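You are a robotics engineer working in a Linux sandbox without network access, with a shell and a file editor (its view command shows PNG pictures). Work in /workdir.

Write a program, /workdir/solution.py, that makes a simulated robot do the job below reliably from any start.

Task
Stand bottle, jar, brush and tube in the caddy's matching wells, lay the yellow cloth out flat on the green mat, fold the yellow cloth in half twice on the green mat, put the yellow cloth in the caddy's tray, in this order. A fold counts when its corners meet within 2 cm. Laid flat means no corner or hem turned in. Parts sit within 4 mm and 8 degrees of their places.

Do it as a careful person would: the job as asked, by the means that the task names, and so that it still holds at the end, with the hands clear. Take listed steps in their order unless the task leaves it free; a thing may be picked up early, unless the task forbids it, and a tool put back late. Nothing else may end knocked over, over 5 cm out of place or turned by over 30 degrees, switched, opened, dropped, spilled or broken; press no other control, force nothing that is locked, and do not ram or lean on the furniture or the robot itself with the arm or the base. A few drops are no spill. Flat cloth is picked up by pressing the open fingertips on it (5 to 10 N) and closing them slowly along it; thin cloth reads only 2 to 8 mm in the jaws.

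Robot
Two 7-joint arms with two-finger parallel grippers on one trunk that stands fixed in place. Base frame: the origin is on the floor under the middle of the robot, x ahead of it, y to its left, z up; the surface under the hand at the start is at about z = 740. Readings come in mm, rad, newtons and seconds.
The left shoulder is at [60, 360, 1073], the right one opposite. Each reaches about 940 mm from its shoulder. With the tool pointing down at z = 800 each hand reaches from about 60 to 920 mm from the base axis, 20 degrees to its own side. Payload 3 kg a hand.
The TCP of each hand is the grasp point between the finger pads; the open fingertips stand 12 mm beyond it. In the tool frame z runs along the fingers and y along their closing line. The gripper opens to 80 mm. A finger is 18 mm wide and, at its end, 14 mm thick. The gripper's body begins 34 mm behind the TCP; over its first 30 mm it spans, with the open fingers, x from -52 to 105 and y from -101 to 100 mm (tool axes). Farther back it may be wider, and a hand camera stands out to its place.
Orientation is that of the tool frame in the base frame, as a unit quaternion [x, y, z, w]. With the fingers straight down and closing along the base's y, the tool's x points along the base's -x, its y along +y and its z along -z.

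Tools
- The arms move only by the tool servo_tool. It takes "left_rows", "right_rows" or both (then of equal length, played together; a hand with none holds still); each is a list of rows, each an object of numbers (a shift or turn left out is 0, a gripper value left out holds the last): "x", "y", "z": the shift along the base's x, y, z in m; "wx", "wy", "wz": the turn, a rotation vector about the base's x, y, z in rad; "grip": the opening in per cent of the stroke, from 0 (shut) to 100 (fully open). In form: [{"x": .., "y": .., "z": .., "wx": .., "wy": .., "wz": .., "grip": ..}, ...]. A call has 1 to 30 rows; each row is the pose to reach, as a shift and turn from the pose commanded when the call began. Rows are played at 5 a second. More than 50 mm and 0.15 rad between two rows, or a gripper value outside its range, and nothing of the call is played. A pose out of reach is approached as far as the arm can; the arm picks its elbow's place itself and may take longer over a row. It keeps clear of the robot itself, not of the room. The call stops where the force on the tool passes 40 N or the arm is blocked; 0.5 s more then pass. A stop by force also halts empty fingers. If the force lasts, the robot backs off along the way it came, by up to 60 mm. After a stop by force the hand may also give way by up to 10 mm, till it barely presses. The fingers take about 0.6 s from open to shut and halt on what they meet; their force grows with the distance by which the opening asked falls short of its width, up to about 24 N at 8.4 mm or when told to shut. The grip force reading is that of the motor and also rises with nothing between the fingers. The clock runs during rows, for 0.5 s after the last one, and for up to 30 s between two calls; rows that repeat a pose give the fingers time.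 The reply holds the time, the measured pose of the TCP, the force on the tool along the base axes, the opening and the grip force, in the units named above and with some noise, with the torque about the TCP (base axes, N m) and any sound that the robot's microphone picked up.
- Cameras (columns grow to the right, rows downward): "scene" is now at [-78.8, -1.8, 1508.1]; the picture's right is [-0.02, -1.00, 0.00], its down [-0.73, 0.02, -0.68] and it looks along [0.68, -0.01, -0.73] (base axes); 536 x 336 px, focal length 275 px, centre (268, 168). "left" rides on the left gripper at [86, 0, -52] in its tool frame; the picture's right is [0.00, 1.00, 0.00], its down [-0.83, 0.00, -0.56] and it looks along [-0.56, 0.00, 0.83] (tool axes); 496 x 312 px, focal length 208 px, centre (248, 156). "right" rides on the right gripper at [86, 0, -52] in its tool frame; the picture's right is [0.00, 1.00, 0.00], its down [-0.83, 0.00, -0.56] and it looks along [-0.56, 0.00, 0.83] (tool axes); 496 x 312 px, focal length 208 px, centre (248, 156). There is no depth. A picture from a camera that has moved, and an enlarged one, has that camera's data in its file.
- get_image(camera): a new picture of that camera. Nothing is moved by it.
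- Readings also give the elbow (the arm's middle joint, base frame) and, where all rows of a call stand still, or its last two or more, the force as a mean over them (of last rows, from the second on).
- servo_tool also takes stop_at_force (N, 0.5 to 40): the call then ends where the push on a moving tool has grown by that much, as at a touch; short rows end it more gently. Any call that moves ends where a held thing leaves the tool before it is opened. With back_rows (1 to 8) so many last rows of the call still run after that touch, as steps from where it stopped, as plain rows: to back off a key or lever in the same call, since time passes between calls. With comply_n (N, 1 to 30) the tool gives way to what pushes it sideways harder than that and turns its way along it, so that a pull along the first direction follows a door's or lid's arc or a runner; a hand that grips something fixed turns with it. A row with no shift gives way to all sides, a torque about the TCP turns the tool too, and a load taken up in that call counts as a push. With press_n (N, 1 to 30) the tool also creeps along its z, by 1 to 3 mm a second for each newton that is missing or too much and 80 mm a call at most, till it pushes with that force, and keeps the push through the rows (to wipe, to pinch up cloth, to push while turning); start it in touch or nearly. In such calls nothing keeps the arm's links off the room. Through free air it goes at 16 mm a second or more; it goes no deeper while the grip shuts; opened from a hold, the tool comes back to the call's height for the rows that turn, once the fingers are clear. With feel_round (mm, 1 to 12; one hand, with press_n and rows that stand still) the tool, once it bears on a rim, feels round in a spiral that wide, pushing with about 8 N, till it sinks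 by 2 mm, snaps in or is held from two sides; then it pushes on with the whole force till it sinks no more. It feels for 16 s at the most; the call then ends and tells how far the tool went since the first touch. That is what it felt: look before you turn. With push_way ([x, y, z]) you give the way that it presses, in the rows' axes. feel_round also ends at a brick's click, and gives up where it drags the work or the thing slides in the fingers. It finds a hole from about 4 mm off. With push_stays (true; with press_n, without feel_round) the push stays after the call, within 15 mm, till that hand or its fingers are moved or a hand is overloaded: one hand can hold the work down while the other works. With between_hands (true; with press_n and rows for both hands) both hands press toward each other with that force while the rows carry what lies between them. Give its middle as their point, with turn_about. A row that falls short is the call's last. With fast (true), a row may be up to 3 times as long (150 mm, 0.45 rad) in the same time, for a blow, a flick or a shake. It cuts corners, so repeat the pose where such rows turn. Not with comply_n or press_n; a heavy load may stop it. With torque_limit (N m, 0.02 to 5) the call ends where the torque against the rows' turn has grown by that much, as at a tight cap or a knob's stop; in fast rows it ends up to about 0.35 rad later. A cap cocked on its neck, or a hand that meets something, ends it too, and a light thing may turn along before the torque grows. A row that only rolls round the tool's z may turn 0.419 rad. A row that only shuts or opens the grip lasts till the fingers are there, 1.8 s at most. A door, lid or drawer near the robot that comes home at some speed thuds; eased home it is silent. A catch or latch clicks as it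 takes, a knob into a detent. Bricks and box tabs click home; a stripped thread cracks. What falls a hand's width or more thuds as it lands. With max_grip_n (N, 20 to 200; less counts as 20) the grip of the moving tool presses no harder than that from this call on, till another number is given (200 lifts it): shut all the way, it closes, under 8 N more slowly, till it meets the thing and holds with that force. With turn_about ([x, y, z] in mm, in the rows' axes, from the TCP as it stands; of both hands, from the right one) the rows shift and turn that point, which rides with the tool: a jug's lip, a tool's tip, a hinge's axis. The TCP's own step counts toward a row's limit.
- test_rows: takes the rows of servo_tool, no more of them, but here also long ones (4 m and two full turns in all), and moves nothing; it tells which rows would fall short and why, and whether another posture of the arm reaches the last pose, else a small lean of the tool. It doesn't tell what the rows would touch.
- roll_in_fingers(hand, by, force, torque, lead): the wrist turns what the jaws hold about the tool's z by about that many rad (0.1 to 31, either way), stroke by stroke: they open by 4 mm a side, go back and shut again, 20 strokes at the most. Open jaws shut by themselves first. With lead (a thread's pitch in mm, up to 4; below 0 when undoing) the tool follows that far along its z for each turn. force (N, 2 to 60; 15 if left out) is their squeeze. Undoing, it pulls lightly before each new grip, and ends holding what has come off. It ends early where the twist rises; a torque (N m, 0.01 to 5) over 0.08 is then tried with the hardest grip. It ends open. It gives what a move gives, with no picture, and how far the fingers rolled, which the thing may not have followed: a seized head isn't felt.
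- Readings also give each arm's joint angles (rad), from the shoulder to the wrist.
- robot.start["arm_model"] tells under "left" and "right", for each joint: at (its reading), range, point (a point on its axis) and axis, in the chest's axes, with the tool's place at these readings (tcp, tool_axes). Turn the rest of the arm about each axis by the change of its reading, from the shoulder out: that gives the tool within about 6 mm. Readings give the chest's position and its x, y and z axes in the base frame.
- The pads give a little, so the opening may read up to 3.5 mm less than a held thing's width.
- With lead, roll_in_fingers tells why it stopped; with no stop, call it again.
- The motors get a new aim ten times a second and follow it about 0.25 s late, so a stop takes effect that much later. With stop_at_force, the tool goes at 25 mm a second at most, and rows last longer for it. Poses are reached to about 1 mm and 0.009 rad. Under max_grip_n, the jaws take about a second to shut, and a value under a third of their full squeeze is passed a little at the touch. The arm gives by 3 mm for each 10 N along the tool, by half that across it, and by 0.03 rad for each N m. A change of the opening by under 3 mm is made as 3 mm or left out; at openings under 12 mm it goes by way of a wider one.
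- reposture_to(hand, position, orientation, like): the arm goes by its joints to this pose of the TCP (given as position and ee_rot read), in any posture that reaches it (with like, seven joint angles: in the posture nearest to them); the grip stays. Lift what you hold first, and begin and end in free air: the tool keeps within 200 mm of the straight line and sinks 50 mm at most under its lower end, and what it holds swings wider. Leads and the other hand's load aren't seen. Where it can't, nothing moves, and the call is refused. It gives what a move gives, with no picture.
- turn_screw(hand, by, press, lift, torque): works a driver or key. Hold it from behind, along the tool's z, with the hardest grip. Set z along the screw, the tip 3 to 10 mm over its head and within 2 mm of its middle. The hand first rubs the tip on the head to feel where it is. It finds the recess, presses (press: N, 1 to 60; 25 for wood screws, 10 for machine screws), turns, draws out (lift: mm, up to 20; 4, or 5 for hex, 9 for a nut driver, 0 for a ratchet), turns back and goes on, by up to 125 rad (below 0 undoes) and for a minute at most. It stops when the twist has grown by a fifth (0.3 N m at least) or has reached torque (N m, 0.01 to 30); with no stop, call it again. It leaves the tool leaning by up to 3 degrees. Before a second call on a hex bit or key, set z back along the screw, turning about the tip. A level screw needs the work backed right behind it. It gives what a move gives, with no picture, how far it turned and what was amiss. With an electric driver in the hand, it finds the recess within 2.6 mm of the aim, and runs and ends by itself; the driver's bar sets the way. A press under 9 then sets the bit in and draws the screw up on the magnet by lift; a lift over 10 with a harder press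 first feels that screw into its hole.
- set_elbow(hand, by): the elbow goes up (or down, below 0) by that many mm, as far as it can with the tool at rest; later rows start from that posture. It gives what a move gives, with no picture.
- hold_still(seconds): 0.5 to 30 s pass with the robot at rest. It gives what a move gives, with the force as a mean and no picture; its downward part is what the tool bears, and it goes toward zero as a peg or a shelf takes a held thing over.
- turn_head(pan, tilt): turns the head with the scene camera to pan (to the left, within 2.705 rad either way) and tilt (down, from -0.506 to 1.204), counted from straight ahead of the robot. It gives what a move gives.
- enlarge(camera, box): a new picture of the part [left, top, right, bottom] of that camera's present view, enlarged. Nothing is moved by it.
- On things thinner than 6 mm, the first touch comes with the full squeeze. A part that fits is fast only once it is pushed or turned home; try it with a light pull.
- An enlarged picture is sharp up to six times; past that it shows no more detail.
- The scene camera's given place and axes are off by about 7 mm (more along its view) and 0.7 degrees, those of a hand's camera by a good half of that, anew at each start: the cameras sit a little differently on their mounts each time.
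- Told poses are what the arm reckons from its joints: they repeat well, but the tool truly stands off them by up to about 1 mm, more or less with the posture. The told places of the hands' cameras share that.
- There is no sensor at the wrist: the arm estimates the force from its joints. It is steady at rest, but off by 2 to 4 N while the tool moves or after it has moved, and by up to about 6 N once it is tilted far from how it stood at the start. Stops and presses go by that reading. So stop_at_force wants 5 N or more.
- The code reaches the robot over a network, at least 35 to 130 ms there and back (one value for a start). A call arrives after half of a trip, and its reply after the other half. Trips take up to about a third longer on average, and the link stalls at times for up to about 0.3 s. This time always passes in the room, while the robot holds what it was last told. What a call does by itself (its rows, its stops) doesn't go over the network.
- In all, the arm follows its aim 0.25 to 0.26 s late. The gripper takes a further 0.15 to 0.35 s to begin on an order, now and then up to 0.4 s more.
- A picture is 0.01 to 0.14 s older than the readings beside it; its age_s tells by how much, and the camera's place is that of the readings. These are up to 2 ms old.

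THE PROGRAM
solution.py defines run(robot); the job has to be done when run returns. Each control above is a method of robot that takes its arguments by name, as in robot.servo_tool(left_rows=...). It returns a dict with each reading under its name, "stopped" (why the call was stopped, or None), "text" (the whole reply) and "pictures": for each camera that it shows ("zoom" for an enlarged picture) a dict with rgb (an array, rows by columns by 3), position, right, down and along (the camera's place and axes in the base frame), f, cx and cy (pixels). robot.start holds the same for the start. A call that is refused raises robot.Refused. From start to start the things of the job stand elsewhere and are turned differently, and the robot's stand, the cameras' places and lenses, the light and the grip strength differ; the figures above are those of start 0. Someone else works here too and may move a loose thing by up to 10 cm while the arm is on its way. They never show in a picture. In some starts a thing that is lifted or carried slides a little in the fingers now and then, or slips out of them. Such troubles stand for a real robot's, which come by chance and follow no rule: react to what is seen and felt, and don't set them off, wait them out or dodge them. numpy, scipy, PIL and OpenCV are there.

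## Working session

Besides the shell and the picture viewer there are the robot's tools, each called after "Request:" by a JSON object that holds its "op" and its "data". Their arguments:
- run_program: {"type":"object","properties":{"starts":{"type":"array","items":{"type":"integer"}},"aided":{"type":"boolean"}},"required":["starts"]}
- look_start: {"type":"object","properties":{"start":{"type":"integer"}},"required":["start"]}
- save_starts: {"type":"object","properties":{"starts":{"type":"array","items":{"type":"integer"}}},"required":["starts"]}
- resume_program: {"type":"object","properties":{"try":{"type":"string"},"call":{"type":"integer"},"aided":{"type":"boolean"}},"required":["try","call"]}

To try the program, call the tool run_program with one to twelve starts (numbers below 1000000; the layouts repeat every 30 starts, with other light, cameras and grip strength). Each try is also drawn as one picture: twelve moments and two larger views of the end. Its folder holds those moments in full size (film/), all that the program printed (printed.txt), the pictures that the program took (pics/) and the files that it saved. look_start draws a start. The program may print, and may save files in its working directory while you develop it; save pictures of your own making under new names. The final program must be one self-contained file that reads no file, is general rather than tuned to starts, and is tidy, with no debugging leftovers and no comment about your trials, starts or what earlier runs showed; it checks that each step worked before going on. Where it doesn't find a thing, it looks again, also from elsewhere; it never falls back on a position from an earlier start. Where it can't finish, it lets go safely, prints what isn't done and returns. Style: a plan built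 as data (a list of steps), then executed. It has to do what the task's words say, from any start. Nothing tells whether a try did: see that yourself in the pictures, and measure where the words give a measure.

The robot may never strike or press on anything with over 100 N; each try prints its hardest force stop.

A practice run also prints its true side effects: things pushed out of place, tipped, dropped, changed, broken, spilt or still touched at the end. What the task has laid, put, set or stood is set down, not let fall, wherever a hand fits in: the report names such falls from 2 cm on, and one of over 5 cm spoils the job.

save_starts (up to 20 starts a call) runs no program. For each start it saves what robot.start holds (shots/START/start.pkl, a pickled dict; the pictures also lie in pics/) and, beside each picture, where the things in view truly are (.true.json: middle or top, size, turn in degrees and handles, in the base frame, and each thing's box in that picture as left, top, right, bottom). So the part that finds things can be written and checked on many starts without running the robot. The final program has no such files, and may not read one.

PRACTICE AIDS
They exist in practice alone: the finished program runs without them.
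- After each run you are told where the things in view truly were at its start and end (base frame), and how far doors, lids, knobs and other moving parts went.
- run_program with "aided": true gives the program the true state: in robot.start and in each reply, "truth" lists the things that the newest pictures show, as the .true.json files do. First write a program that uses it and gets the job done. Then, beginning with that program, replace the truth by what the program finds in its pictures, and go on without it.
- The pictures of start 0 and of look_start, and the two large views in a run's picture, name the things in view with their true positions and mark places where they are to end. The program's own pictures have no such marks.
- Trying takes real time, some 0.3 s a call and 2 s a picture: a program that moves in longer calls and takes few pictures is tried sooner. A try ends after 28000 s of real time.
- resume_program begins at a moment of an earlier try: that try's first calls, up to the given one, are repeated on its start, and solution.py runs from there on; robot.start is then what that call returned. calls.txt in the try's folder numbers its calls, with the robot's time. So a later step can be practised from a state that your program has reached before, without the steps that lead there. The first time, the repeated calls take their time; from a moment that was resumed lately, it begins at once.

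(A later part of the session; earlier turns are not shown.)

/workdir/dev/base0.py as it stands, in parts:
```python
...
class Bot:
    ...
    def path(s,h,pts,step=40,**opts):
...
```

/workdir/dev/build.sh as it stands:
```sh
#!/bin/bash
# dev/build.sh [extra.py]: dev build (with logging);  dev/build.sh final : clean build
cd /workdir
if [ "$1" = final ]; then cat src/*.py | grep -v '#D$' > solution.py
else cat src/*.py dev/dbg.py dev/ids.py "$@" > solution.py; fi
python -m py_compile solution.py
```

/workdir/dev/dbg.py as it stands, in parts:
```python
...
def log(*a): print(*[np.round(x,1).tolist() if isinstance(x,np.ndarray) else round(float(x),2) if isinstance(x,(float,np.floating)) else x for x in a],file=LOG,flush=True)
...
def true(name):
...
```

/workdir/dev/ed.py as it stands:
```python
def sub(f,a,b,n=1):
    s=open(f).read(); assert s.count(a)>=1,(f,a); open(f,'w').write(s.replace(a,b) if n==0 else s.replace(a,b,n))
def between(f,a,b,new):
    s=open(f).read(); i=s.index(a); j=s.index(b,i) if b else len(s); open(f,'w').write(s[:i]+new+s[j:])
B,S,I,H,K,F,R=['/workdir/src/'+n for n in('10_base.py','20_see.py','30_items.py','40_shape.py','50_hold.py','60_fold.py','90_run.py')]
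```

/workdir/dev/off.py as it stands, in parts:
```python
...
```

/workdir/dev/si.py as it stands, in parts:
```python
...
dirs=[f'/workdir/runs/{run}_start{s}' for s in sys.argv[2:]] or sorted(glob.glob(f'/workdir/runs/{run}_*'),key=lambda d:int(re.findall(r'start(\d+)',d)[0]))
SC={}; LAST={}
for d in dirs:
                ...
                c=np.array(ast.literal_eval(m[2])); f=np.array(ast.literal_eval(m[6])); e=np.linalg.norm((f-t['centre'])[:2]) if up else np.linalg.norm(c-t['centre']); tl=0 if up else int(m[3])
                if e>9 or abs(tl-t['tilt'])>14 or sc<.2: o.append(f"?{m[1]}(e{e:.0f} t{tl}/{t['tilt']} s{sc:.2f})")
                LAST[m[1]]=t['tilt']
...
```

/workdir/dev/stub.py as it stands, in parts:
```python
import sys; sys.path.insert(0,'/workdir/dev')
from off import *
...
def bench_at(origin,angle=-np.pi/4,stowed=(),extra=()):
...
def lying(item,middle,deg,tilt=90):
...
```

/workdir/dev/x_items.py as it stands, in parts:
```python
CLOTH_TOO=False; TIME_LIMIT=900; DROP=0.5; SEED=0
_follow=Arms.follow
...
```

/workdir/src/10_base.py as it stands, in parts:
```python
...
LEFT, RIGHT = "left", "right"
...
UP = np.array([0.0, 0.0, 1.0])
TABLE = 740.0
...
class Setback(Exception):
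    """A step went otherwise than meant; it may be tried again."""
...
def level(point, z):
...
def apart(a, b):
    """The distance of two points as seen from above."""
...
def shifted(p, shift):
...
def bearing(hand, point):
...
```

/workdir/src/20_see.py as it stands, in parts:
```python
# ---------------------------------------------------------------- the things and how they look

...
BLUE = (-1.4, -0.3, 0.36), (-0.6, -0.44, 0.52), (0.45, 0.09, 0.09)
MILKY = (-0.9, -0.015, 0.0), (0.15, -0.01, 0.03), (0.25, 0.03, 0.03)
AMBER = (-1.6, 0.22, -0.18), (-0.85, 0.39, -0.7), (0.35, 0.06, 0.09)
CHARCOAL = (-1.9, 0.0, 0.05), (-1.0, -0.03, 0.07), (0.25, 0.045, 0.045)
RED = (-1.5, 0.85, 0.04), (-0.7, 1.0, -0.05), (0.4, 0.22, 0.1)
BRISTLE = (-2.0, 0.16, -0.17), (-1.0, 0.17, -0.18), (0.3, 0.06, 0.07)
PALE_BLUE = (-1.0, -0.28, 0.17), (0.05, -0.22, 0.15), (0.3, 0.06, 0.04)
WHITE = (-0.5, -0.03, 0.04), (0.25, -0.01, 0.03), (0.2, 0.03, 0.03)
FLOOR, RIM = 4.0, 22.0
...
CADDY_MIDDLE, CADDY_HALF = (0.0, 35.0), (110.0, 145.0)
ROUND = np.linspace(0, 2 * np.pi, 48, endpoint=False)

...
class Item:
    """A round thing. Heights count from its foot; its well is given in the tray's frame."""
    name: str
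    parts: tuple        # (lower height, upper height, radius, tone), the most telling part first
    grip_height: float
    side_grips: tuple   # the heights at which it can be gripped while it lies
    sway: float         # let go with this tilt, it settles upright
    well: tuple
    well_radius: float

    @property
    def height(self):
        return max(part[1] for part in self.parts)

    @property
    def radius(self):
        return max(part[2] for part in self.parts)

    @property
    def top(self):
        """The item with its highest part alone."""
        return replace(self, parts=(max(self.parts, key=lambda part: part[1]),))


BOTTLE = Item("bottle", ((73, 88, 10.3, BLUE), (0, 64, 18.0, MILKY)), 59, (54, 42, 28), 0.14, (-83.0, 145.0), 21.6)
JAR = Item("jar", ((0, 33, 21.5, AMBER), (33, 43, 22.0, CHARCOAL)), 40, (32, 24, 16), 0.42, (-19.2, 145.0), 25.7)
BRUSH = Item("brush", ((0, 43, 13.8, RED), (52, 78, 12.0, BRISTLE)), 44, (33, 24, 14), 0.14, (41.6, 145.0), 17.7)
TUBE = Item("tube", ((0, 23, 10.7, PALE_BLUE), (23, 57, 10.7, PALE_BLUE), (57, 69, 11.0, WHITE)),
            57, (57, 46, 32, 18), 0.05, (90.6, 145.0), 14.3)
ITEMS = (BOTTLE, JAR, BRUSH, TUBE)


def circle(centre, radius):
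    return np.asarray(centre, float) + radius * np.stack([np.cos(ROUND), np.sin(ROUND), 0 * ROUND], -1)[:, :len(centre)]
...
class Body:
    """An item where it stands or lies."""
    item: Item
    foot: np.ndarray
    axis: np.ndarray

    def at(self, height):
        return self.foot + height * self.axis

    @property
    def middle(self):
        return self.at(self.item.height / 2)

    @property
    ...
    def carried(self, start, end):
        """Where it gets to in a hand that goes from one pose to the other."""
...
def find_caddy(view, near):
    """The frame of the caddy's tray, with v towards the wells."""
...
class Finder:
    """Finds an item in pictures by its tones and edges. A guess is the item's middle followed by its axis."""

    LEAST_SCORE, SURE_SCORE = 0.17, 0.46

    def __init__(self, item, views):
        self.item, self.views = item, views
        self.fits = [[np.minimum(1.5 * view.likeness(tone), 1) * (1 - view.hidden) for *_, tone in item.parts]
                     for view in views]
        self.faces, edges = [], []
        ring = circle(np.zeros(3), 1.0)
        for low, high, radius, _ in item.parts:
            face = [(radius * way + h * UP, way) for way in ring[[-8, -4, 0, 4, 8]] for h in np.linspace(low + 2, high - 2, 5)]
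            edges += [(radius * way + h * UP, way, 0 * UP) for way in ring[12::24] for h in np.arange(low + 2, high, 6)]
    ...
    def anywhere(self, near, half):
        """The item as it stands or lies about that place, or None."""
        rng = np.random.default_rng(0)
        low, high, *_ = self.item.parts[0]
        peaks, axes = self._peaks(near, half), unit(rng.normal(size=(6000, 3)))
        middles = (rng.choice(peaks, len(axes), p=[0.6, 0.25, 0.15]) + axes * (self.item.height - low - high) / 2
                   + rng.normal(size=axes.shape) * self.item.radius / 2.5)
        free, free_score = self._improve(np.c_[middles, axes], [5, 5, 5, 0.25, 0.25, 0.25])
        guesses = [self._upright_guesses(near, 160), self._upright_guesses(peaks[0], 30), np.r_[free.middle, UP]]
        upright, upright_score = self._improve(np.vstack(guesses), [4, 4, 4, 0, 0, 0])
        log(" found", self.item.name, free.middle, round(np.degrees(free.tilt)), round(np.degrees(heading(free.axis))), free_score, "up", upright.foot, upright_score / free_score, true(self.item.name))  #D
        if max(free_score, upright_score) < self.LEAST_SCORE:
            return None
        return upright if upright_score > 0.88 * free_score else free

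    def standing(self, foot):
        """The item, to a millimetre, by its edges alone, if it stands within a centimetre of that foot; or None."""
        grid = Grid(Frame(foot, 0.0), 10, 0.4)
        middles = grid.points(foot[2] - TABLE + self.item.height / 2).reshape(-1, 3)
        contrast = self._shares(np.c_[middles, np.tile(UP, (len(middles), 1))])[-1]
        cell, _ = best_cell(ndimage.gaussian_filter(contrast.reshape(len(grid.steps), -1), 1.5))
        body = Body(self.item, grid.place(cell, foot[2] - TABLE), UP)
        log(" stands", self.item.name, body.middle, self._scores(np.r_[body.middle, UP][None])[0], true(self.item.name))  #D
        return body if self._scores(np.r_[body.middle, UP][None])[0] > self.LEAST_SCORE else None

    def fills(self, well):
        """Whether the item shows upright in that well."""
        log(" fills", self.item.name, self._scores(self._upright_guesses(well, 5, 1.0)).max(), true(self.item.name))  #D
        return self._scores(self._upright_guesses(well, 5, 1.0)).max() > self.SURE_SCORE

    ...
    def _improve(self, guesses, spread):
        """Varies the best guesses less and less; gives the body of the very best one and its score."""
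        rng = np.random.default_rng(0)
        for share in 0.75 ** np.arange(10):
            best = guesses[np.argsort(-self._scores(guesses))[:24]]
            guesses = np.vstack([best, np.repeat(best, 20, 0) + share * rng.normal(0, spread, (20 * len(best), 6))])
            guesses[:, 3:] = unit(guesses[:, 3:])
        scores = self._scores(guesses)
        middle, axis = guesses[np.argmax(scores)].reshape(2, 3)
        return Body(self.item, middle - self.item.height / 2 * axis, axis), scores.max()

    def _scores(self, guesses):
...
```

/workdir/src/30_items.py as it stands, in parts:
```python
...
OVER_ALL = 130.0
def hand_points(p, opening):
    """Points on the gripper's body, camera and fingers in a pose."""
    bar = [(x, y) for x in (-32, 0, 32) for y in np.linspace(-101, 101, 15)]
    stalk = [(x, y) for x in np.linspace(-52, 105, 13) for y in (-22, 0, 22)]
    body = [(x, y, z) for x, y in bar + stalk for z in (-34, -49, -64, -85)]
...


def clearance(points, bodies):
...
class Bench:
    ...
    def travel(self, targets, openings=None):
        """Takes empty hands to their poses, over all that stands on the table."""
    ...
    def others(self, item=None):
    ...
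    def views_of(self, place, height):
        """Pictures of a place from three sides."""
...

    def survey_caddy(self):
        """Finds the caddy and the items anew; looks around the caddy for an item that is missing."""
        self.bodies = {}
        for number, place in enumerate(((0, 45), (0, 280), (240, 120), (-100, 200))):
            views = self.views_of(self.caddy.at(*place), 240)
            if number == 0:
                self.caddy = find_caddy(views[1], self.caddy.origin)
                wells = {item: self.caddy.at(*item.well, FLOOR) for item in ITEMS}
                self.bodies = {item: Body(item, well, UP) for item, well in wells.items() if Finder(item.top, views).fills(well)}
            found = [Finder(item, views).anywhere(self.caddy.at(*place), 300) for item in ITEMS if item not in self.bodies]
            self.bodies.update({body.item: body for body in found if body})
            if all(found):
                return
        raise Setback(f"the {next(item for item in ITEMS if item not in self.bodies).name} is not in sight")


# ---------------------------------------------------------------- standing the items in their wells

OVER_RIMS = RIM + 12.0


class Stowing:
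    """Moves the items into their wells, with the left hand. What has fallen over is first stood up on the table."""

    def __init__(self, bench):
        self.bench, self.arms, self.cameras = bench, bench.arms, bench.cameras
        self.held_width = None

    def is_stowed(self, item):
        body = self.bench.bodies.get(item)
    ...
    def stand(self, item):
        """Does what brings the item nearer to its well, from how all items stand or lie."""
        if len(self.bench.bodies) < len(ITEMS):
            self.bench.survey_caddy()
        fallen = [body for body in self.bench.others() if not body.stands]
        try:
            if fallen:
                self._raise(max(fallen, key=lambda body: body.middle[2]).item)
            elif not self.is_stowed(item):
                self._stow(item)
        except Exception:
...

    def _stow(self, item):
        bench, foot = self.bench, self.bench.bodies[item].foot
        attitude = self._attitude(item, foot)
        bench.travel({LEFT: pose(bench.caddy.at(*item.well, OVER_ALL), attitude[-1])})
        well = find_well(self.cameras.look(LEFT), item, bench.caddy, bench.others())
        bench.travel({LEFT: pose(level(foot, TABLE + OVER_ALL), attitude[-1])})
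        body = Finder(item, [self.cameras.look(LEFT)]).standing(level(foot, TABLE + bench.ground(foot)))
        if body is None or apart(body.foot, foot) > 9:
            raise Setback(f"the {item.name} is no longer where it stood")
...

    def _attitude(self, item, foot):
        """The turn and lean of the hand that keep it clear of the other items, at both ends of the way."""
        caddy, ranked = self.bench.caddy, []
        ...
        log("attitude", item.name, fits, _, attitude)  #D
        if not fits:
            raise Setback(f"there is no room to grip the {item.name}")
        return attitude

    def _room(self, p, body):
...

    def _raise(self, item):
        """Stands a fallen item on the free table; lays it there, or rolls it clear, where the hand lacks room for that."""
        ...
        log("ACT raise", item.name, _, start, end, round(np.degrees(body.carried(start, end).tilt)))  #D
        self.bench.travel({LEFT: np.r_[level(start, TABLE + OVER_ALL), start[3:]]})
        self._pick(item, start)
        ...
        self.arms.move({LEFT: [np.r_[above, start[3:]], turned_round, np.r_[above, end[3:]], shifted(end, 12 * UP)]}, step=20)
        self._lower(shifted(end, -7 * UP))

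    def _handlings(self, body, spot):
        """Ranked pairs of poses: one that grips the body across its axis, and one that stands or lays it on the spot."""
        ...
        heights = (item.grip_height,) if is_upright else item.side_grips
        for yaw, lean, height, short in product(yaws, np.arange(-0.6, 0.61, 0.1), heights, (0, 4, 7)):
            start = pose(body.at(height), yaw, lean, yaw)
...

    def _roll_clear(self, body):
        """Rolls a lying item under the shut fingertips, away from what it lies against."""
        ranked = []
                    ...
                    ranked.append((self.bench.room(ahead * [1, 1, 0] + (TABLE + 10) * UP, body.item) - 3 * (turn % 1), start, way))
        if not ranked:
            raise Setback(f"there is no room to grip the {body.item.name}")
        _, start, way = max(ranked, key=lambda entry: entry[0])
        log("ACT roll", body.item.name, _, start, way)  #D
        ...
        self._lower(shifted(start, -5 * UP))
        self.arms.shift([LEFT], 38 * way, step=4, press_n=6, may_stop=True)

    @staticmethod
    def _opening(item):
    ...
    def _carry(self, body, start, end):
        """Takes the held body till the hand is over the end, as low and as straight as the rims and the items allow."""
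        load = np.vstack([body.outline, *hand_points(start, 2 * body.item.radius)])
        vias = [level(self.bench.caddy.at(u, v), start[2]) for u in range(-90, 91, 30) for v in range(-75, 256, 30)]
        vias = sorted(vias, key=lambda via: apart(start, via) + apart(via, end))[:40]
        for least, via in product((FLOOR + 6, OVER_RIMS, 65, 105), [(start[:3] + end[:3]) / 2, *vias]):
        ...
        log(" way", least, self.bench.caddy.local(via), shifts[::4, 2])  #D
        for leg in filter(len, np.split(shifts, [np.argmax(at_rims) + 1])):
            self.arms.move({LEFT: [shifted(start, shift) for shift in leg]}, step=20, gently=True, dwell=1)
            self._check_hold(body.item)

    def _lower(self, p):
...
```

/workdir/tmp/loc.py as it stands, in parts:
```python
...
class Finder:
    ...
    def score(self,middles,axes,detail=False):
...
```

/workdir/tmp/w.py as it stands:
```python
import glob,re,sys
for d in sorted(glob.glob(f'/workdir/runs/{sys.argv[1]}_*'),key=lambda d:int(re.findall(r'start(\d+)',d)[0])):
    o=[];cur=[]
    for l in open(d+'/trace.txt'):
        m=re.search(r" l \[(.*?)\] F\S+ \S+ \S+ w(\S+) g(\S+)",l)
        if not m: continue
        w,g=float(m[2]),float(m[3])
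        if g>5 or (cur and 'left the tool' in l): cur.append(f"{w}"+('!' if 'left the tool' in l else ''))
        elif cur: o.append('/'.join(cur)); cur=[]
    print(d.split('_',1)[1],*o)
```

```bash
cd /workdir && cat > tmp/e2.py <<'E'
import sys; sys.path.insert(0,'/workdir/dev')
from ed import *
sub(S,'''    well_radius: float

''','''    well_radius: float
    well_score: float   # what its top scores at least when it stands in its well

''')
between(S,'BOTTLE = Item(','ITEMS = (','''BOTTLE = Item("bottle", ((73, 88, 10.3, BLUE), (0, 64, 18.0, MILKY)),
              62, (54, 42, 28), 0.14, (-83.0, 145.0), 21.6, 0.36)
JAR = Item("jar", ((0, 33, 21.5, AMBER), (33, 43, 22.0, CHARCOAL)),
           40, (32, 24, 16), 0.42, (-19.2, 145.0), 25.7, 0.45)
BRUSH = Item("brush", ((0, 43, 13.8, RED), (52, 78, 12.0, BRISTLE)),
             44, (35, 24, 14), 0.14, (41.6, 145.0), 17.7, 0.42)
TUBE = Item("tube", ((0, 23, 10.7, PALE_BLUE), (23, 57, 10.7, PALE_BLUE), (57, 69, 11.0, WHITE)),
            66, (57, 46, 32, 18), 0.05, (90.6, 145.0), 14.3, 0.28)
''')
sub(S,'''    """An item where it stands or lies."""
    item: Item
    foot: np.ndarray
    axis: np.ndarray
''','''    """An item where it stands or lies, and how well the pictures bear that out."""
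    item: Item
    foot: np.ndarray
    axis: np.ndarray
    score: float = 1.0
''')
sub(S,'''    LEAST_SCORE, SURE_SCORE = 0.17, 0.46

''','')
sub(S,'''ROUND = np.lin''','''LEAST_SCORE, GOOD_SCORE = 0.045, 0.17
ROUND = np.lin''')
sub(S,'about that place, or None."""','about that place."""')
sub(S,'free, free_score = self._improve','free = self._improve')
sub(S,'upright, upright_score = self._improve','upright = self._improve')
sub(S,'free_score, "up", upright.foot, upright_score / free_score','free.score, "up", upright.foot, upright.score / free.score')
sub(S,'''        if max(free_score, upright_score) < self.LEAST_SCORE:
            return None
        return upright if upright_score > 0.88 * free_score else free
''','''        return upright if upright.score > 0.88 * free.score else free
''')
sub(S,'of that foot; or None."""','of that foot."""')
between(S,'        body = Body(self.item, grid.place(cell, foot','    def fills','''        body = Body(self.item, grid.place(cell, foot[2] - TABLE), UP)
        log(" stands", self.item.name, body.middle, self._scores(np.r_[body.middle, UP][None])[0], true(self.item.name))  #D
        return replace(body, score=self._scores(np.r_[body.middle, UP][None])[0])

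''')
sub(S,'> self.SURE_SCORE','> self.item.well_score')
sub(S,'gives the body of the very best one and its score."""','gives the body of the very best one."""')
sub(S,'* axis, axis), scores.max()','* axis, axis, scores.max())')

sub(I,'''for x in (-32, 0, 32) for y''','''for x in np.linspace(-32, 32, 6) for y''')
sub(I,'''for y in (-22, 0, 22)]''','''for y in np.linspace(-22, 22, 4)]''')
between(I,'    def survey_caddy(self):','# ------','''    def survey_caddy(self):
        """Finds the caddy and the items anew; looks around for what shows badly, and closely at what has fallen."""
        self.bodies, sightings, doubtful = {}, [], ITEMS
        for place in ((0, 45), (0, 300), (220, 120), (-100, 200)):
            views = self.views_of(self.caddy.at(*place), 240)
            if not sightings:
                self.caddy = find_caddy(views[1], self.caddy.origin)
            sightings += [self._sight(item, views, self.caddy.at(*place), 300) for item in doubtful]
            best = {body.item: body for body in sorted(sightings, key=lambda body: body.score)}
            doubtful = [item for item in ITEMS if best[item].score < GOOD_SCORE]
            if not doubtful:
                break
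        for item, body in best.items():
            if not body.stands:
                best[item] = self._sight(item, self.views_of(body.middle, 170), body.middle, 120)
            if best[item].score < LEAST_SCORE:
                raise Setback(f"the {item.name} is not in sight")
        self.bodies = best

    def _sight(self, item, views, near, half):
        well = self.caddy.at(*item.well, FLOOR)
        return Body(item, well, UP) if Finder(item.top, views).fills(well) else Finder(item, views).anywhere(near, half)


''')
sub(I,'OVER_RIMS = RIM + 12.0','OVER_RIMS = RIM + 15.0\nMOST_ROLLS = 4')
sub(I,'''        self.held_width = None
''','''        self.held_width = None
        self.rolls = 0
''')
sub(I,'''        if len(self.bench.bodies) < len(ITEMS):
''','''        if not self.bench.bodies:
''')
sub(I,'''                self._raise(max(fallen, key=lambda body: body.middle[2]).item)
''','''                self._get_out(max(fallen, key=lambda body: body.middle[2]))
''')
sub(I,'''        attitude = self._attitude(item, foot)
''','''        attitude = self._attitude(item, foot)
        if attitude is None:
            return self._get_out(bench.bodies[item])
''')
sub(I,'if body is None or apart(body.foot, foot) > 9:','if body.score < LEAST_SCORE or apart(body.foot, foot) > 9:')
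sub(I,'at both ends of the way."""','at both ends of the way; or None."""')
sub(I,'''        if not fits:
            raise Setback(f"there is no room to grip the {item.name}")
        return attitude
''','''        return attitude if fits else None
''')
between(I,'    def _raise(self, item):','        self.bench.travel({LEFT: np.r_[level(start, TABLE + OVER_ALL), start[3:]]})','''    def _get_out(self, body):
        """Takes a body to the free table. Where the hand lacks room, rolls it clear or takes a neighbour away."""
        if self._set_aside(body):
            self.rolls = 0
        elif not body.stands and self.rolls < MOST_ROLLS and self._roll_clear(body):
            self.rolls += 1
        else:
            self.rolls = 0
            loose = [other for other in self.bench.others(body.item)
                     if not self.is_stowed(other.item) and apart(other.middle, body.middle) < 140]
            if not any(map(self._set_aside, sorted(loose, key=lambda other: apart(other.middle, body.middle)))):
                raise Setback(f"there is no room to grip the {body.item.name}")

    def _set_aside(self, body):
        """Stands the body on the free table, or lays it there ready for that. Tells whether there was a way to."""
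        item = body.item
        spots = [self.bench.caddy.at(u, v) for v in (330, 390) for u in (0, 80, -80, 160)]
        spot = max(spots, key=lambda spot: min(clearance(spot, self.bench.others(item)), 150))
        _, start, end = max(self._handlings(body, spot), key=lambda choice: choice[0], default=(0, None, None))
        if start is None:
            return False
        log("ACT raise", item.name, _, start, end, round(np.degrees(body.carried(start, end).tilt)))  #D
''')
sub(I,'''        self._lower(shifted(end, -7 * UP))
''','''        self._lower(shifted(end, -7 * UP))
        return True
''')
sub(I,'np.arange(-0.6, 0.61, 0.1), heights','np.linspace(-0.56, 0.56, 17), heights')
sub(I,'''away from what it lies against."""''','''away from what it lies against. Tells whether it could."""''')
sub(I,'''        if not ranked:
            raise Setback(f"there is no room to grip the {body.item.name}")
''','''        if not ranked:
            return False
''')
sub(I,'''press_n=6, may_stop=True)
''','''press_n=6, may_stop=True)
        return True
''')
sub(I,'''        for leg in filter(len, np.split(shifts, [np.argmax(at_rims) + 1])):
''','''        first = np.argmax(at_rims)
        onward = first + np.argmax(np.linalg.norm(track[first:] - track[first], axis=1) > 20)
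        for leg in filter(len, np.split(shifts, [first + 1, onward + 1])):
''')
sub(I,'''as low and as straight as the rims and the items allow."""''','''as low and as straight as the rims and the items allow.

        It feels for its hold before and on a rim, where a body that has slid down would drag the caddy along.
        """''')
E
python tmp/e2.py && cat > tmp/h2.py <<'E'
import sys,time; sys.path.insert(0,'/workdir/dev')
from stub import *
# every spot x layout x item: can an item laid there by the hand be stood up there?
for org in ((481,78),(481,148),(410,148)):
  for u,v in [(u,v) for v in (330,390) for u in (0,80,-80,160)]:
    o=[]
    for it in ITEMS:
        b,s=bench_at(org,stowed=[i for i in ITEMS if i is not it]); spot=b.caddy.at(u,v); t=time.time()
        body=lying(it,spot+it.radius*UP,np.degrees(bearing(LEFT,spot)+.4)+180); b.bodies[it]=body
        c=max(s._handlings(body,spot),key=lambda c:c[0],default=None)
        o.append('-' if c is None else f"{c[0]:.0f}>{np.degrees(body.carried(c[1],c[2]).tilt):.0f}")
    print(org,u,v,*o,round(time.time()-t,1),end=' | ' if u!=160 else '\n')
E
python tmp/h2.py
```

```text
(481, 78) 0 330 24>0 23>12 18>8 21>0 0.7 | (481, 78) 80 330 22>4 23>12 18>8 16>3 0.5 | (481, 78) -80 330 24>0 23>12 18>8 21>0 0.7 | (481, 78) 160 330 13>90 13>90 11>90 9>90 0.3
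(481, 78) 0 390 24>0 23>12 18>8 21>0 0.5 | (481, 78) 80 390 13>90 19>24 11>90 10>90 0.4 | (481, 78) -80 390 24>0 23>12 18>8 21>0 0.7 | (481, 78) 160 390 12>90 12>90 10>90 8>90 0.2
(481, 148) 0 330 24>0 23>12 18>8 21>0 0.7 | (481, 148) 80 330 23>0 23>12 18>8 19>1 0.6 | (481, 148) -80 330 24>0 23>12 18>8 21>0 0.6 | (481, 148) 160 330 13>90 19>24 11>90 10>90 0.3
(481, 148) 0 390 24>0 23>12 18>8 21>0 0.6 | (481, 148) 80 390 13>90 19>24 11>90 10>90 0.4 | (481, 148) -80 390 24>0 23>12 18>8 21>0 0.7 | (481, 148) 160 390 13>90 13>90 10>90 9>90 0.2
(410, 148) 0 330 24>0 23>12 18>8 21>0 0.6 | (410, 148) 80 330 24>0 23>12 18>8 21>0 0.6 | (410, 148) -80 330 24>0 23>12 18>8 21>0 0.7 | (410, 148) 160 330 24>0 23>12 18>8 21>0 0.6
(410, 148) 0 390 24>0 23>12 18>8 21>0 0.7 | (410, 148) 80 390 24>0 23>12 18>8 21>0 0.6 | (410, 148) -80 390 24>0 23>12 18>8 21>0 0.7 | (410, 148) 160 390 13>90 21>24 11>90 10>90 0.5
```

```bash
cd /workdir && cat > tmp/e3.py <<'E'
import sys; sys.path.insert(0,'/workdir/dev')
from ed import *
sub(I,'''        spots = [self.bench.caddy.at(u, v) for v in (330, 390) for u in (0, 80, -80, 160)]
''','''        spots = [self.bench.caddy.at(*place) for place in (FREE_TABLE[::-1] if body.stands else FREE_TABLE)]
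''')
sub(I,'MOST_ROLLS = 4','MOST_ROLLS = 4\nFREE_TABLE = ((0, 330), (-80, 330), (-80, 390), (0, 390), (110, 300))')
E
python tmp/e3.py; sed -i 's/DROP=0.5; SEED=0/DROP=0.5; SEED=0/' dev/x_items.py; sed -i "s/x<=.46/x<=T[k]/; s/x>.46/x>T[k]/; s/^SC={}; LAST={}/SC={}; LAST={}; T=dict(bottle=.36,jar=.45,brush=.42,tube=.28)/; s/or sc<.2:/or sc<.09:/" dev/si.py; dev/build.sh dev/x_items.py
```

```text
(no output)
```

Request:
{"op": "run_program", "data": {"starts": [0,1,4,5,7,9,17,20,2,6], "aided": true}}

```text
start 0: the program ran to its end; ended at 323 s after 169 calls; force stops 0; side effects: none; picture: runs/029_start0/film.png
truly, at the start (base frame, mm): alcohol bottle middle [477.0, 152.0, 788.0], turned -45.0 degrees; flux jar middle [481.0, 7.0, 765.0], turned -45.0 degrees; dusting brush middle [407.0, 74.0, 783.0], turned -45.0 degrees; swab tube middle [548.0, 81.0, 778.0], turned -45.0 degrees; yellow cloth middle [819.0, -204.0, 758.0], its own corners [[892.0, -138.0, 741.0], [866.0, -225.0, 741.0], [788.0, -258.0, 744.0], [729.0, -131.0, 741.0]], 21% lying open; caddy's tray top [481.0, 78.0, 744.0], turned -45.0 degrees; cleaning caddy middle [506.0, 103.0, 751.0], turned -45.0 degrees
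truly, at the end (base frame, mm): alcohol bottle middle [524.0, 240.0, 788.0], turned -45.0 degrees; flux jar middle [571.0, 194.0, 765.0], turned 146.0 degrees; dusting brush middle [613.0, 151.0, 783.0], turned -45.0 degrees; swab tube middle [648.0, 115.0, 778.0], turned -41.0 degrees; yellow cloth middle [819.0, -204.0, 758.0], its own corners [[892.0, -138.0, 741.0], [866.0, -225.0, 741.0], [788.0, -258.0, 744.0], [729.0, -131.0, 741.0]], 21% lying open; green mat top [827.0, -191.0, 740.0], turned -45.0 degrees; caddy's tray top [481.0, 78.0, 744.0], turned -45.0 degrees; cleaning caddy middle [506.0, 103.0, 751.0], turned -45.0 degrees
All is done.

start 1: the program ran to its end; ended at 267 s after 146 calls; force stops 0; side effects: none; picture: runs/029_start1/film.png
truly, at the start (base frame, mm): alcohol bottle middle [477.0, 223.0, 788.0], turned -45.0 degrees; flux jar middle [481.0, 78.0, 765.0], turned -45.0 degrees; dusting brush middle [407.0, 145.0, 783.0], turned -45.0 degrees; swab tube middle [548.0, 152.0, 778.0], turned -45.0 degrees; yellow cloth middle [819.0, -133.0, 758.0], its own corners [[892.0, -68.0, 741.0], [866.0, -154.0, 741.0], [788.0, -187.0, 744.0], [729.0, -60.0, 741.0]], 21% lying open; green mat top [827.0, -120.0, 740.0], turned -45.0 degrees; caddy's tray top [481.0, 148.0, 744.0], turned -45.0 degrees; cleaning caddy middle [506.0, 173.0, 751.0], turned -45.0 degrees
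truly, at the end (base frame, mm): alcohol bottle middle [523.0, 309.0, 788.0], turned -45.0 degrees; flux jar middle [569.0, 265.0, 765.0], turned -45.0 degrees; dusting brush middle [612.0, 223.0, 783.0], turned -45.0 degrees; swab tube middle [646.0, 188.0, 778.0], turned -45.0 degrees; yellow cloth middle [819.0, -133.0, 758.0], its own corners [[892.0, -68.0, 741.0], [866.0, -154.0, 741.0], [788.0, -187.0, 744.0], [729.0, -60.0, 741.0]], 21% lying open; green mat top [827.0, -120.0, 740.0], turned -45.0 degrees; caddy's tray top [481.0, 148.0, 744.0], turned -45.0 degrees; cleaning caddy middle [505.0, 173.0, 751.0], turned -45.0 degrees
All is done.

start 4: the program ran to its end; ended at 222 s after 124 calls; force stops 0; side effects: none; picture: runs/029_start4/film.png
truly, at the start (base frame, mm): alcohol bottle middle [477.0, 152.0, 788.0], turned -45.0 degrees; flux jar middle [481.0, 7.0, 765.0], turned -45.0 degrees; dusting brush middle [407.0, 74.0, 783.0], turned -45.0 degrees; swab tube middle [548.0, 81.0, 778.0], turned -45.0 degrees; yellow cloth middle [819.0, -204.0, 758.0], its own corners [[892.0, -138.0, 741.0], [866.0, -225.0, 741.0], [788.0, -258.0, 744.0], [729.0, -131.0, 741.0]], 21% lying open; green mat top [827.0, -191.0, 740.0], turned -45.0 degrees; caddy's tray top [481.0, 78.0, 744.0], turned -45.0 degrees; cleaning caddy middle [506.0, 103.0, 751.0], turned -45.0 degrees
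truly, at the end (base frame, mm): alcohol bottle middle [523.0, 241.0, 788.0], turned -44.0 degrees; flux jar middle [568.0, 196.0, 765.0], turned -45.0 degrees; dusting brush middle [612.0, 154.0, 783.0], turned -45.0 degrees; swab tube middle [647.0, 118.0, 778.0], turned -45.0 degrees; yellow cloth middle [819.0, -204.0, 758.0], its own corners [[892.0, -138.0, 741.0], [866.0, -225.0, 741.0], [788.0, -258.0, 744.0], [729.0, -131.0, 741.0]], 21% lying open; green mat top [827.0, -191.0, 740.0], turned -45.0 degrees; caddy's tray top [481.0, 79.0, 744.0], turned -45.0 degrees; cleaning caddy middle [505.0, 104.0, 751.0], turned -45.0 degrees
All is done.

start 5: the program ran to its end; ended at 224 s after 124 calls; force stops 0; side effects: none; picture: runs/029_start5/film.png
truly, at the start (base frame, mm): alcohol bottle middle [477.0, 152.0, 788.0], turned -45.0 degrees; flux jar middle [481.0, 7.0, 765.0], turned -45.0 degrees; dusting brush middle [407.0, 74.0, 783.0], turned -45.0 degrees; swab tube middle [548.0, 81.0, 778.0], turned -45.0 degrees; yellow cloth middle [819.0, -204.0, 758.0], its own corners [[892.0, -138.0, 741.0], [866.0, -225.0, 741.0], [788.0, -258.0, 744.0], [729.0, -131.0, 741.0]], 21% lying open; green mat top [827.0, -191.0, 740.0], turned -45.0 degrees; caddy's tray top [481.0, 78.0, 744.0], turned -45.0 degrees; cleaning caddy middle [506.0, 103.0, 751.0], turned -45.0 degrees
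truly, at the end (base frame, mm): alcohol bottle middle [523.0, 241.0, 788.0], turned -45.0 degrees; flux jar middle [569.0, 194.0, 765.0], turned -45.0 degrees; dusting brush middle [612.0, 153.0, 783.0], turned -45.0 degrees; swab tube middle [648.0, 117.0, 778.0], turned -45.0 degrees; yellow cloth middle [819.0, -204.0, 758.0], its own corners [[892.0, -138.0, 741.0], [866.0, -225.0, 741.0], [788.0, -258.0, 744.0], [729.0, -131.0, 741.0]], 21% lying open; green mat top [827.0, -191.0, 740.0], turned -45.0 degrees; caddy's tray top [481.0, 78.0, 744.0], turned -45.0 degrees; cleaning caddy middle [505.0, 103.0, 751.0], turned -45.0 degrees
All is done.

start 7: the program ran to its end; ended at 224 s after 127 calls; force stops 0; side effects: none; picture: runs/029_start7/film.png
truly, at the start (base frame, mm): alcohol bottle middle [477.0, 223.0, 788.0], turned -45.0 degrees; flux jar middle [481.0, 78.0, 765.0], turned -45.0 degrees; dusting brush middle [407.0, 145.0, 783.0], turned -45.0 degrees; swab tube middle [548.0, 152.0, 778.0], turned -45.0 degrees; yellow cloth middle [819.0, -133.0, 758.0], its own corners [[892.0, -68.0, 741.0], [866.0, -154.0, 741.0], [788.0, -187.0, 744.0], [729.0, -60.0, 741.0]], 21% lying open; green mat top [827.0, -120.0, 740.0], turned -45.0 degrees; caddy's tray top [481.0, 148.0, 744.0], turned -45.0 degrees; cleaning caddy middle [506.0, 173.0, 751.0], turned -45.0 degrees
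truly, at the end (base frame, mm): alcohol bottle middle [524.0, 311.0, 788.0], turned -45.0 degrees; flux jar middle [569.0, 263.0, 765.0], turned -45.0 degrees; dusting brush middle [612.0, 222.0, 783.0], turned -36.0 degrees; swab tube middle [647.0, 188.0, 778.0], turned -45.0 degrees; yellow cloth middle [819.0, -133.0, 758.0], its own corners [[892.0, -68.0, 741.0], [866.0, -154.0, 741.0], [788.0, -187.0, 744.0], [729.0, -60.0, 741.0]], 21% lying open; green mat top [827.0, -120.0, 740.0], turned -45.0 degrees; caddy's tray top [481.0, 149.0, 744.0], turned -45.0 degrees; cleaning caddy middle [505.0, 173.0, 751.0], turned -45.0 degrees
All is done.

start 9: the program ran to its end; ended at 289 s after 150 calls; force stops 0; side effects: none; picture: runs/029_start9/film.png
truly, at the start (base frame, mm): alcohol bottle middle [477.0, 152.0, 788.0], turned -45.0 degrees; flux jar middle [481.0, 7.0, 765.0], turned -45.0 degrees; dusting brush middle [407.0, 74.0, 783.0], turned -45.0 degrees; swab tube middle [548.0, 81.0, 778.0], turned -45.0 degrees; yellow cloth middle [819.0, -204.0, 758.0], its own corners [[892.0, -138.0, 741.0], [866.0, -225.0, 741.0], [788.0, -258.0, 744.0], [729.0, -131.0, 741.0]], 21% lying open; green mat top [827.0, -191.0, 740.0], turned -45.0 degrees; caddy's tray top [481.0, 78.0, 744.0], turned -45.0 degrees; cleaning caddy middle [506.0, 103.0, 751.0], turned -45.0 degrees
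truly, at the end (base frame, mm): alcohol bottle middle [524.0, 239.0, 788.0], turned -45.0 degrees; flux jar middle [570.0, 195.0, 765.0], turned 146.0 degrees; dusting brush middle [612.0, 151.0, 783.0], turned -45.0 degrees; swab tube middle [648.0, 116.0, 778.0], turned -45.0 degrees; yellow cloth middle [819.0, -204.0, 758.0], its own corners [[892.0, -138.0, 741.0], [866.0, -225.0, 741.0], [788.0, -258.0, 744.0], [729.0, -131.0, 741.0]], 21% lying open; green mat top [827.0, -191.0, 740.0], turned -45.0 degrees; caddy's tray top [481.0, 78.0, 744.0], turned -45.0 degrees; cleaning caddy middle [506.0, 103.0, 751.0], turned -45.0 degrees
All is done.

start 17: the program ran to its end; ended at 373 s after 194 calls; force stops 0; side effects: none; picture: runs/029_start17/film.png
truly, at the start (base frame, mm): alcohol bottle middle [407.0, 223.0, 788.0], turned -45.0 degrees; flux jar middle [410.0, 78.0, 765.0], turned -45.0 degrees; dusting brush middle [336.0, 145.0, 783.0], turned -45.0 degrees; swab tube middle [477.0, 152.0, 778.0], turned -45.0 degrees; yellow cloth middle [749.0, -133.0, 758.0], its own corners [[822.0, -68.0, 741.0], [795.0, -154.0, 741.0], [717.0, -187.0, 744.0], [659.0, -60.0, 741.0]], 21% lying open; green mat top [757.0, -120.0, 740.0], turned -45.0 degrees; caddy's tray top [410.0, 148.0, 744.0], turned -45.0 degrees; cleaning caddy middle [435.0, 173.0, 751.0], turned -45.0 degrees
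truly, at the end (base frame, mm): alcohol bottle middle [454.0, 310.0, 788.0], turned -44.0 degrees; flux jar middle [499.0, 265.0, 765.0], turned 151.0 degrees; dusting brush middle [543.0, 222.0, 783.0], turned -45.0 degrees; swab tube middle [578.0, 187.0, 778.0], turned -45.0 degrees; yellow cloth middle [749.0, -133.0, 758.0], its own corners [[822.0, -68.0, 741.0], [795.0, -154.0, 741.0], [717.0, -187.0, 744.0], [659.0, -60.0, 741.0]], 21% lying open; green mat top [757.0, -120.0, 740.0], turned -45.0 degrees; caddy's tray top [410.0, 148.0, 744.0], turned -45.0 degrees; cleaning caddy middle [435.0, 173.0, 751.0], turned -45.0 degrees
All is done.

start 20: the program ran to its end; ended at 551 s after 280 calls; force stops 0; side effects: none; picture: runs/029_start20/film.png
truly, at the start (base frame, mm): alcohol bottle middle [477.0, 152.0, 788.0], turned -45.0 degrees; flux jar middle [481.0, 7.0, 765.0], turned -45.0 degrees; dusting brush middle [407.0, 74.0, 783.0], turned -45.0 degrees; swab tube middle [548.0, 81.0, 778.0], turned -45.0 degrees; yellow cloth middle [819.0, -204.0, 758.0], its own corners [[892.0, -138.0, 741.0], [866.0, -225.0, 741.0], [788.0, -258.0, 744.0], [729.0, -131.0, 741.0]], 21% lying open; green mat top [827.0, -191.0, 740.0], turned -45.0 degrees; caddy's tray top [481.0, 78.0, 744.0], turned -45.0 degrees; cleaning caddy middle [506.0, 103.0, 751.0], turned -45.0 degrees
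truly, at the end (base frame, mm): alcohol bottle middle [524.0, 240.0, 788.0], turned -45.0 degrees; flux jar middle [571.0, 194.0, 765.0], turned -3.0 degrees; dusting brush middle [612.0, 151.0, 783.0], turned -45.0 degrees; swab tube middle [648.0, 115.0, 778.0], turned -169.0 degrees; yellow cloth middle [819.0, -204.0, 758.0], its own corners [[892.0, -138.0, 741.0], [866.0, -225.0, 741.0], [788.0, -258.0, 744.0], [729.0, -131.0, 741.0]], 21% lying open; green mat top [827.0, -191.0, 740.0], turned -45.0 degrees; caddy's tray top [481.0, 78.0, 744.0], turned -45.0 degrees; cleaning caddy middle [506.0, 102.0, 751.0], turned -45.0 degrees
All is done.

start 2: the program ran to its end; ended at 291 s after 160 calls; force stops 0; side effects: none; picture: runs/029_start2/film.png
truly, at the start (base frame, mm): alcohol bottle middle [477.0, 152.0, 788.0], turned -45.0 degrees; flux jar middle [481.0, 7.0, 765.0], turned -45.0 degrees; dusting brush middle [407.0, 74.0, 783.0], turned -45.0 degrees; swab tube middle [548.0, 81.0, 778.0], turned -45.0 degrees; yellow cloth middle [819.0, -204.0, 758.0], its own corners [[892.0, -138.0, 741.0], [866.0, -225.0, 741.0], [788.0, -258.0, 744.0], [729.0, -131.0, 741.0]], 21% lying open; green mat top [827.0, -191.0, 740.0], turned -45.0 degrees; caddy's tray top [481.0, 78.0, 744.0], turned -45.0 degrees; cleaning caddy middle [506.0, 103.0, 751.0], turned -45.0 degrees
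truly, at the end (base frame, mm): alcohol bottle middle [525.0, 241.0, 788.0], turned -44.0 degrees; flux jar middle [570.0, 195.0, 765.0], turned -45.0 degrees; dusting brush middle [613.0, 152.0, 783.0], turned -46.0 degrees; swab tube middle [648.0, 116.0, 778.0], turned -45.0 degrees; yellow cloth middle [819.0, -204.0, 758.0], its own corners [[892.0, -138.0, 741.0], [866.0, -225.0, 741.0], [788.0, -258.0, 744.0], [729.0, -131.0, 741.0]], 21% lying open; green mat top [827.0, -191.0, 740.0], turned -45.0 degrees; caddy's tray top [481.0, 78.0, 744.0], turned -45.0 degrees; cleaning caddy middle [506.0, 103.0, 751.0], turned -45.0 degrees
All is done.

start 6: the program ran to its end; ended at 387 s after 229 calls; force stops 0; side effects: none; picture: runs/029_start6/film.png
truly, at the start (base frame, mm): alcohol bottle middle [442.0, 187.0, 788.0], turned -45.0 degrees; flux jar middle [445.0, 42.0, 765.0], turned -45.0 degrees; dusting brush middle [371.0, 110.0, 783.0], turned -45.0 degrees; swab tube middle [513.0, 117.0, 778.0], turned -45.0 degrees; yellow cloth middle [784.0, -168.0, 758.0], its own corners [[857.0, -103.0, 741.0], [831.0, -190.0, 741.0], [752.0, -223.0, 744.0], [694.0, -95.0, 741.0]], 21% lying open; green mat top [792.0, -156.0, 740.0], turned -45.0 degrees; caddy's tray top [445.0, 113.0, 744.0], turned -45.0 degrees; cleaning caddy middle [470.0, 138.0, 751.0], turned -45.0 degrees
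truly, at the end (base frame, mm): alcohol bottle middle [488.0, 276.0, 788.0], turned -45.0 degrees; flux jar middle [533.0, 229.0, 765.0], turned 75.0 degrees; dusting brush middle [676.0, 349.0, 754.0], turned -68.0 degrees; swab tube middle [513.0, 117.0, 778.0], turned -45.0 degrees; yellow cloth middle [784.0, -168.0, 758.0], its own corners [[857.0, -103.0, 741.0], [831.0, -190.0, 741.0], [752.0, -223.0, 744.0], [694.0, -95.0, 741.0]], 21% lying open; green mat top [792.0, -156.0, 740.0], turned -45.0 degrees; caddy's tray top [446.0, 113.0, 744.0], turned -45.0 degrees; cleaning caddy middle [470.0, 138.0, 751.0], turned -45.0 degrees
Not done: stand the bottle in its well; stand the jar in its well; stand the brush in its well; stand the tube in its well; leave all items in their wells
```

```bash
cd /workdir && python dev/si.py 029
```

```text
start0 bottle+1 DROP jar@19 raise jar t0->0 ?jar(e9 t0/0 s0.68) jar-0 DROP brush@23 brush+1 tube-1 DONE 301.5 
start1 bottle+0 jar+0 DROP brush@8 brush+0 DROP tube@7 tube-0 DONE 247.1 
start2 DROP bottle@21 <stopped in row 5 (left hand): held thing left to> bottle+1 jar-0 DROP brush@21 brush+1 tube+0 DONE 268.8 
start4 bottle-1 jar+0 brush+0 DROP tube@20 tube+0 DONE 200.6 
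start5 bottle-0 jar+0 brush+0 DROP tube@8 tube+0 DONE 203.0 
start6 bottle-0 DROP jar@7 raise jar t0->0 ?jar(e10 t0/0 s0.69) <jaws did not close on jar> <stopped in row 6 (left hand): held thing left to> jar-0 DROP brush@21 raise brush t90->90 <an arm fell short of its aim> <an arm fell short of its aim> <an arm fell short of its aim> <an arm cannot be taken aside> <an arm cannot be taken aside> <an arm cannot be taken aside> {'<an arm fell short of its aim>': 25, '<an arm cannot be taken aside>': 12}
start7 bottle+0 jar+0 brush+1 DROP tube@23 tube-0 DONE 204.6 
start9 bottle+0 DROP jar@22 raise jar t0->0 jar+1 brush-0 tube+0 DONE 267.3 
start17 bottle-0 DROP jar@21 raise jar t0->0 jar+0 DROP brush@15 brush+0 DROP tube@20 tube+0 DONE 349.3 
start20 DROP bottle@19 bottle+0 DROP jar@19 raise jar t0->0 <stopped in row 9 (left hand): held thing left to> jar-1 brush-0 DROP tube@20 raise tube t90->0 <stopped in row 19 (left hand): held thing left t> ?tube(e38 t39/90 s0.19) raise tube t90->90 <stopped in row 25 (left hand): held thing left t> raise tube t90->0 <stopped in row 10 (left hand): held thing left t> ?tube(e14 t62/90 s0.14) tube+0 DONE 528.6 {'raise tube t->': 4}
{'bottle': (0.06, 0.67), 'jar': (0.21, 0.54), 'brush': (0.12, 0.52), 'tube': (0.16, 0.61)}
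```

```bash
cd /workdir && grep -E "ACT raise tube|grip|left the" runs/029_start20/log.txt | tail -18 | cut -c1-170 | grep -v SETBACK; python tmp/w.py 029 | grep start20; echo; grep -E -m14 -A14 "ACT raise brush" runs/029_start6/log.txt | cut -c1-330 | grep -v -E "fills|found" | head -12;  grep -B8 -m1 -A4 -E "^3[3-9][0-9]" runs/029_start6/trace.txt | cut -c1-130; grep -E "raise brush|grip" runs/029_start6/log.txt | tail -2
```

```text
 grip 43.7 33.7
 grip 26.5 34.0
 grip 20.7 34.3
ACT raise tube 15.72 [546.9, 33.9, 759.1, -0.3, 0.1, -3.4] [711.1, 312.0, 788.2, -0.2, -1.2, 1.4] 0
 grip 19.9 34.1
STOP 305.4 stopped in row 19 (left hand): the held thing left the tool; the commanded pose is now the
ACT raise tube 9.5 [713.9, 307.3, 754.4, -0.0, 0.0, -3.4] [710.8, 312.1, 758.0, 0.0, 0.0, 0.3] 90
 grip 20.3 34.1
STOP 362.1 stopped in row 25 (left hand): the held thing left the tool; the commanded pose is now the
ACT raise tube 19.55 [729.0, 301.2, 755.4, 0.1, -0.2, -0.9] [710.9, 312.1, 798.8, -0.3, -1.3, 1.4] 0
 grip 20.3 34.3
STOP 406.7 stopped in row 10 (left hand): the held thing left the tool; the commanded pose is now the
ACT raise tube 18.82 [729.7, 300.8, 755.2, 0.2, -0.0, -0.1] [710.9, 312.5, 798.8, -0.3, -1.3, 1.4] 0
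 grip 20.7 33.9
 grip 20.7 33.6
start20 35.1/35.1 35.1/35.1/35.1/35.1/35.1 43.7/43.7 43.3/43.3/43.3/43.3/18.7!/0.0 43.7/43.7/43.7/43.7/43.7 26.5/26.5/26.5/26.5/26.5 20.7/20.7 19.9/19.9/19.9/0.0! 20.3/20.3/20.3/0.0!/0.0 20.3/20.3/20.3/20.3/0.0!/0.0 20.7/20.7/20.7/20.7/20.3/20.3 20.7/20.7/20.7/20.7/20.7

ACT raise brush 7.89 [457.1, 162.2, 762.3, 0.6, -0.0, -3.1] [677.3, 349.3, 759.8, 0.5, 0.2, -2.8] 90
 grip 26.4 25.6
 way 105 [-13.1, 186.1] [102.6, 102.6, 102.6, 102.6, 102.6, 102.6, 102.6, 102.6]
STOP 335.2 stopped in row 5 (left hand): the force on the tool changed by as much as was asked; the c
TEXT 340.4 left hand out of reach, approached as far as the arm can: row 2 (row 2: joint 5, 6 at its end (1 is at the shoulder); short by 12.0 mm and 0.052 rad)
SETBACK 340.4 stand the brush in its : an arm fell short of its aim ['check', 'survey_caddy', 'views_of']
TEXT 341.2 left hand out of reach, approached as far as the arm can: row 1 (row 1: joint 5, 6 at its end (1 is at the shoulder); short by 33.0 mm and 0.105 rad)
SETBACK 341.2 stand the jar in its w : an arm fell short of its aim ['check', 'survey_caddy', 'views_of']
TEXT 341.9 left hand out of reach, approached as far as the arm can: row 1 (row 1: joint 5, 6 at its end (1 is at the shoulder); short by 32.0 mm and 0.105 rad)
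SETBACK 341.9 stand the bottle in it : an arm fell short of its aim ['check', 'survey_caddy', 'views_of']
TEXT 342.7 left hand out of reach, approached as far as the arm can: row 1 (row 1: joint 5, 6 at its end (1 is at the shoulder); short by 31.0 mm and 0.105 rad)
SETBACK 342.7 stand the bottle in it : an arm fell short of its aim ['stand', 'survey_caddy', 'views_of']
304.5 12  l [438.8, 179.3, 909.7] F[0.5, 0.5, 0.6] w80.0 g0.1 
307.4 12  l [437.5, 146.2, 910.2] F[-0.5, 1.1, 0.2] w80.0 g0.1 
315.7 29  l [456.9, 162.0, 870.3] F[1.0, 0.6, 0.5] w80.0 g0.2 
316.9 3  l [457.0, 162.3, 854.9] F[1.4, 1.2, 0.2] w43.2 g0.0 
321.3 19 {'stop_at_force': 8} l [456.9, 162.9, 761.8] F[2.0, 1.6, 1.2] w43.2 g0.1 
322.6 2  l [457.0, 162.8, 762.0] F[2.1, 1.5, 1.1] w26.4 g25.6 
325.7 11  l [472.7, 175.4, 865.1] F[0.3, 0.2, -0.8] w26.4 g25.1 
327.5 6  l [488.4, 188.9, 865.0] F[-0.4, 0.5, 0.1] w26.4 g25.0 
331.4 17  l [677.6, 348.9, 865.0] F[0.2, 0.5, -1.0] w26.4 g24.7 
333.6 8  l [677.8, 349.5, 771.8] F[1.6, 1.1, 0.2] w26.4 g25.1 
335.2 5 {'stop_at_force': 6} l [677.8, 349.5, 760.2] F[1.2, 1.8, 1.2] w26.4 g24.7 stopped in row 5 (left hand): the force on the t
337.4 4  l [677.1, 349.4, 760.4] F[1.5, 1.5, 0.7] w41.2 g0.2 
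339.1 5  l [676.5, 349.6, 869.6] F[0.3, 1.3, -1.1] w41.2 g0.0 
ACT raise brush 7.89 [457.1, 162.2, 762.3, 0.6, -0.0, -3.1] [677.3, 349.3, 759.8, 0.5, 0.2, -2.8] 90
 grip 26.4 25.6
```

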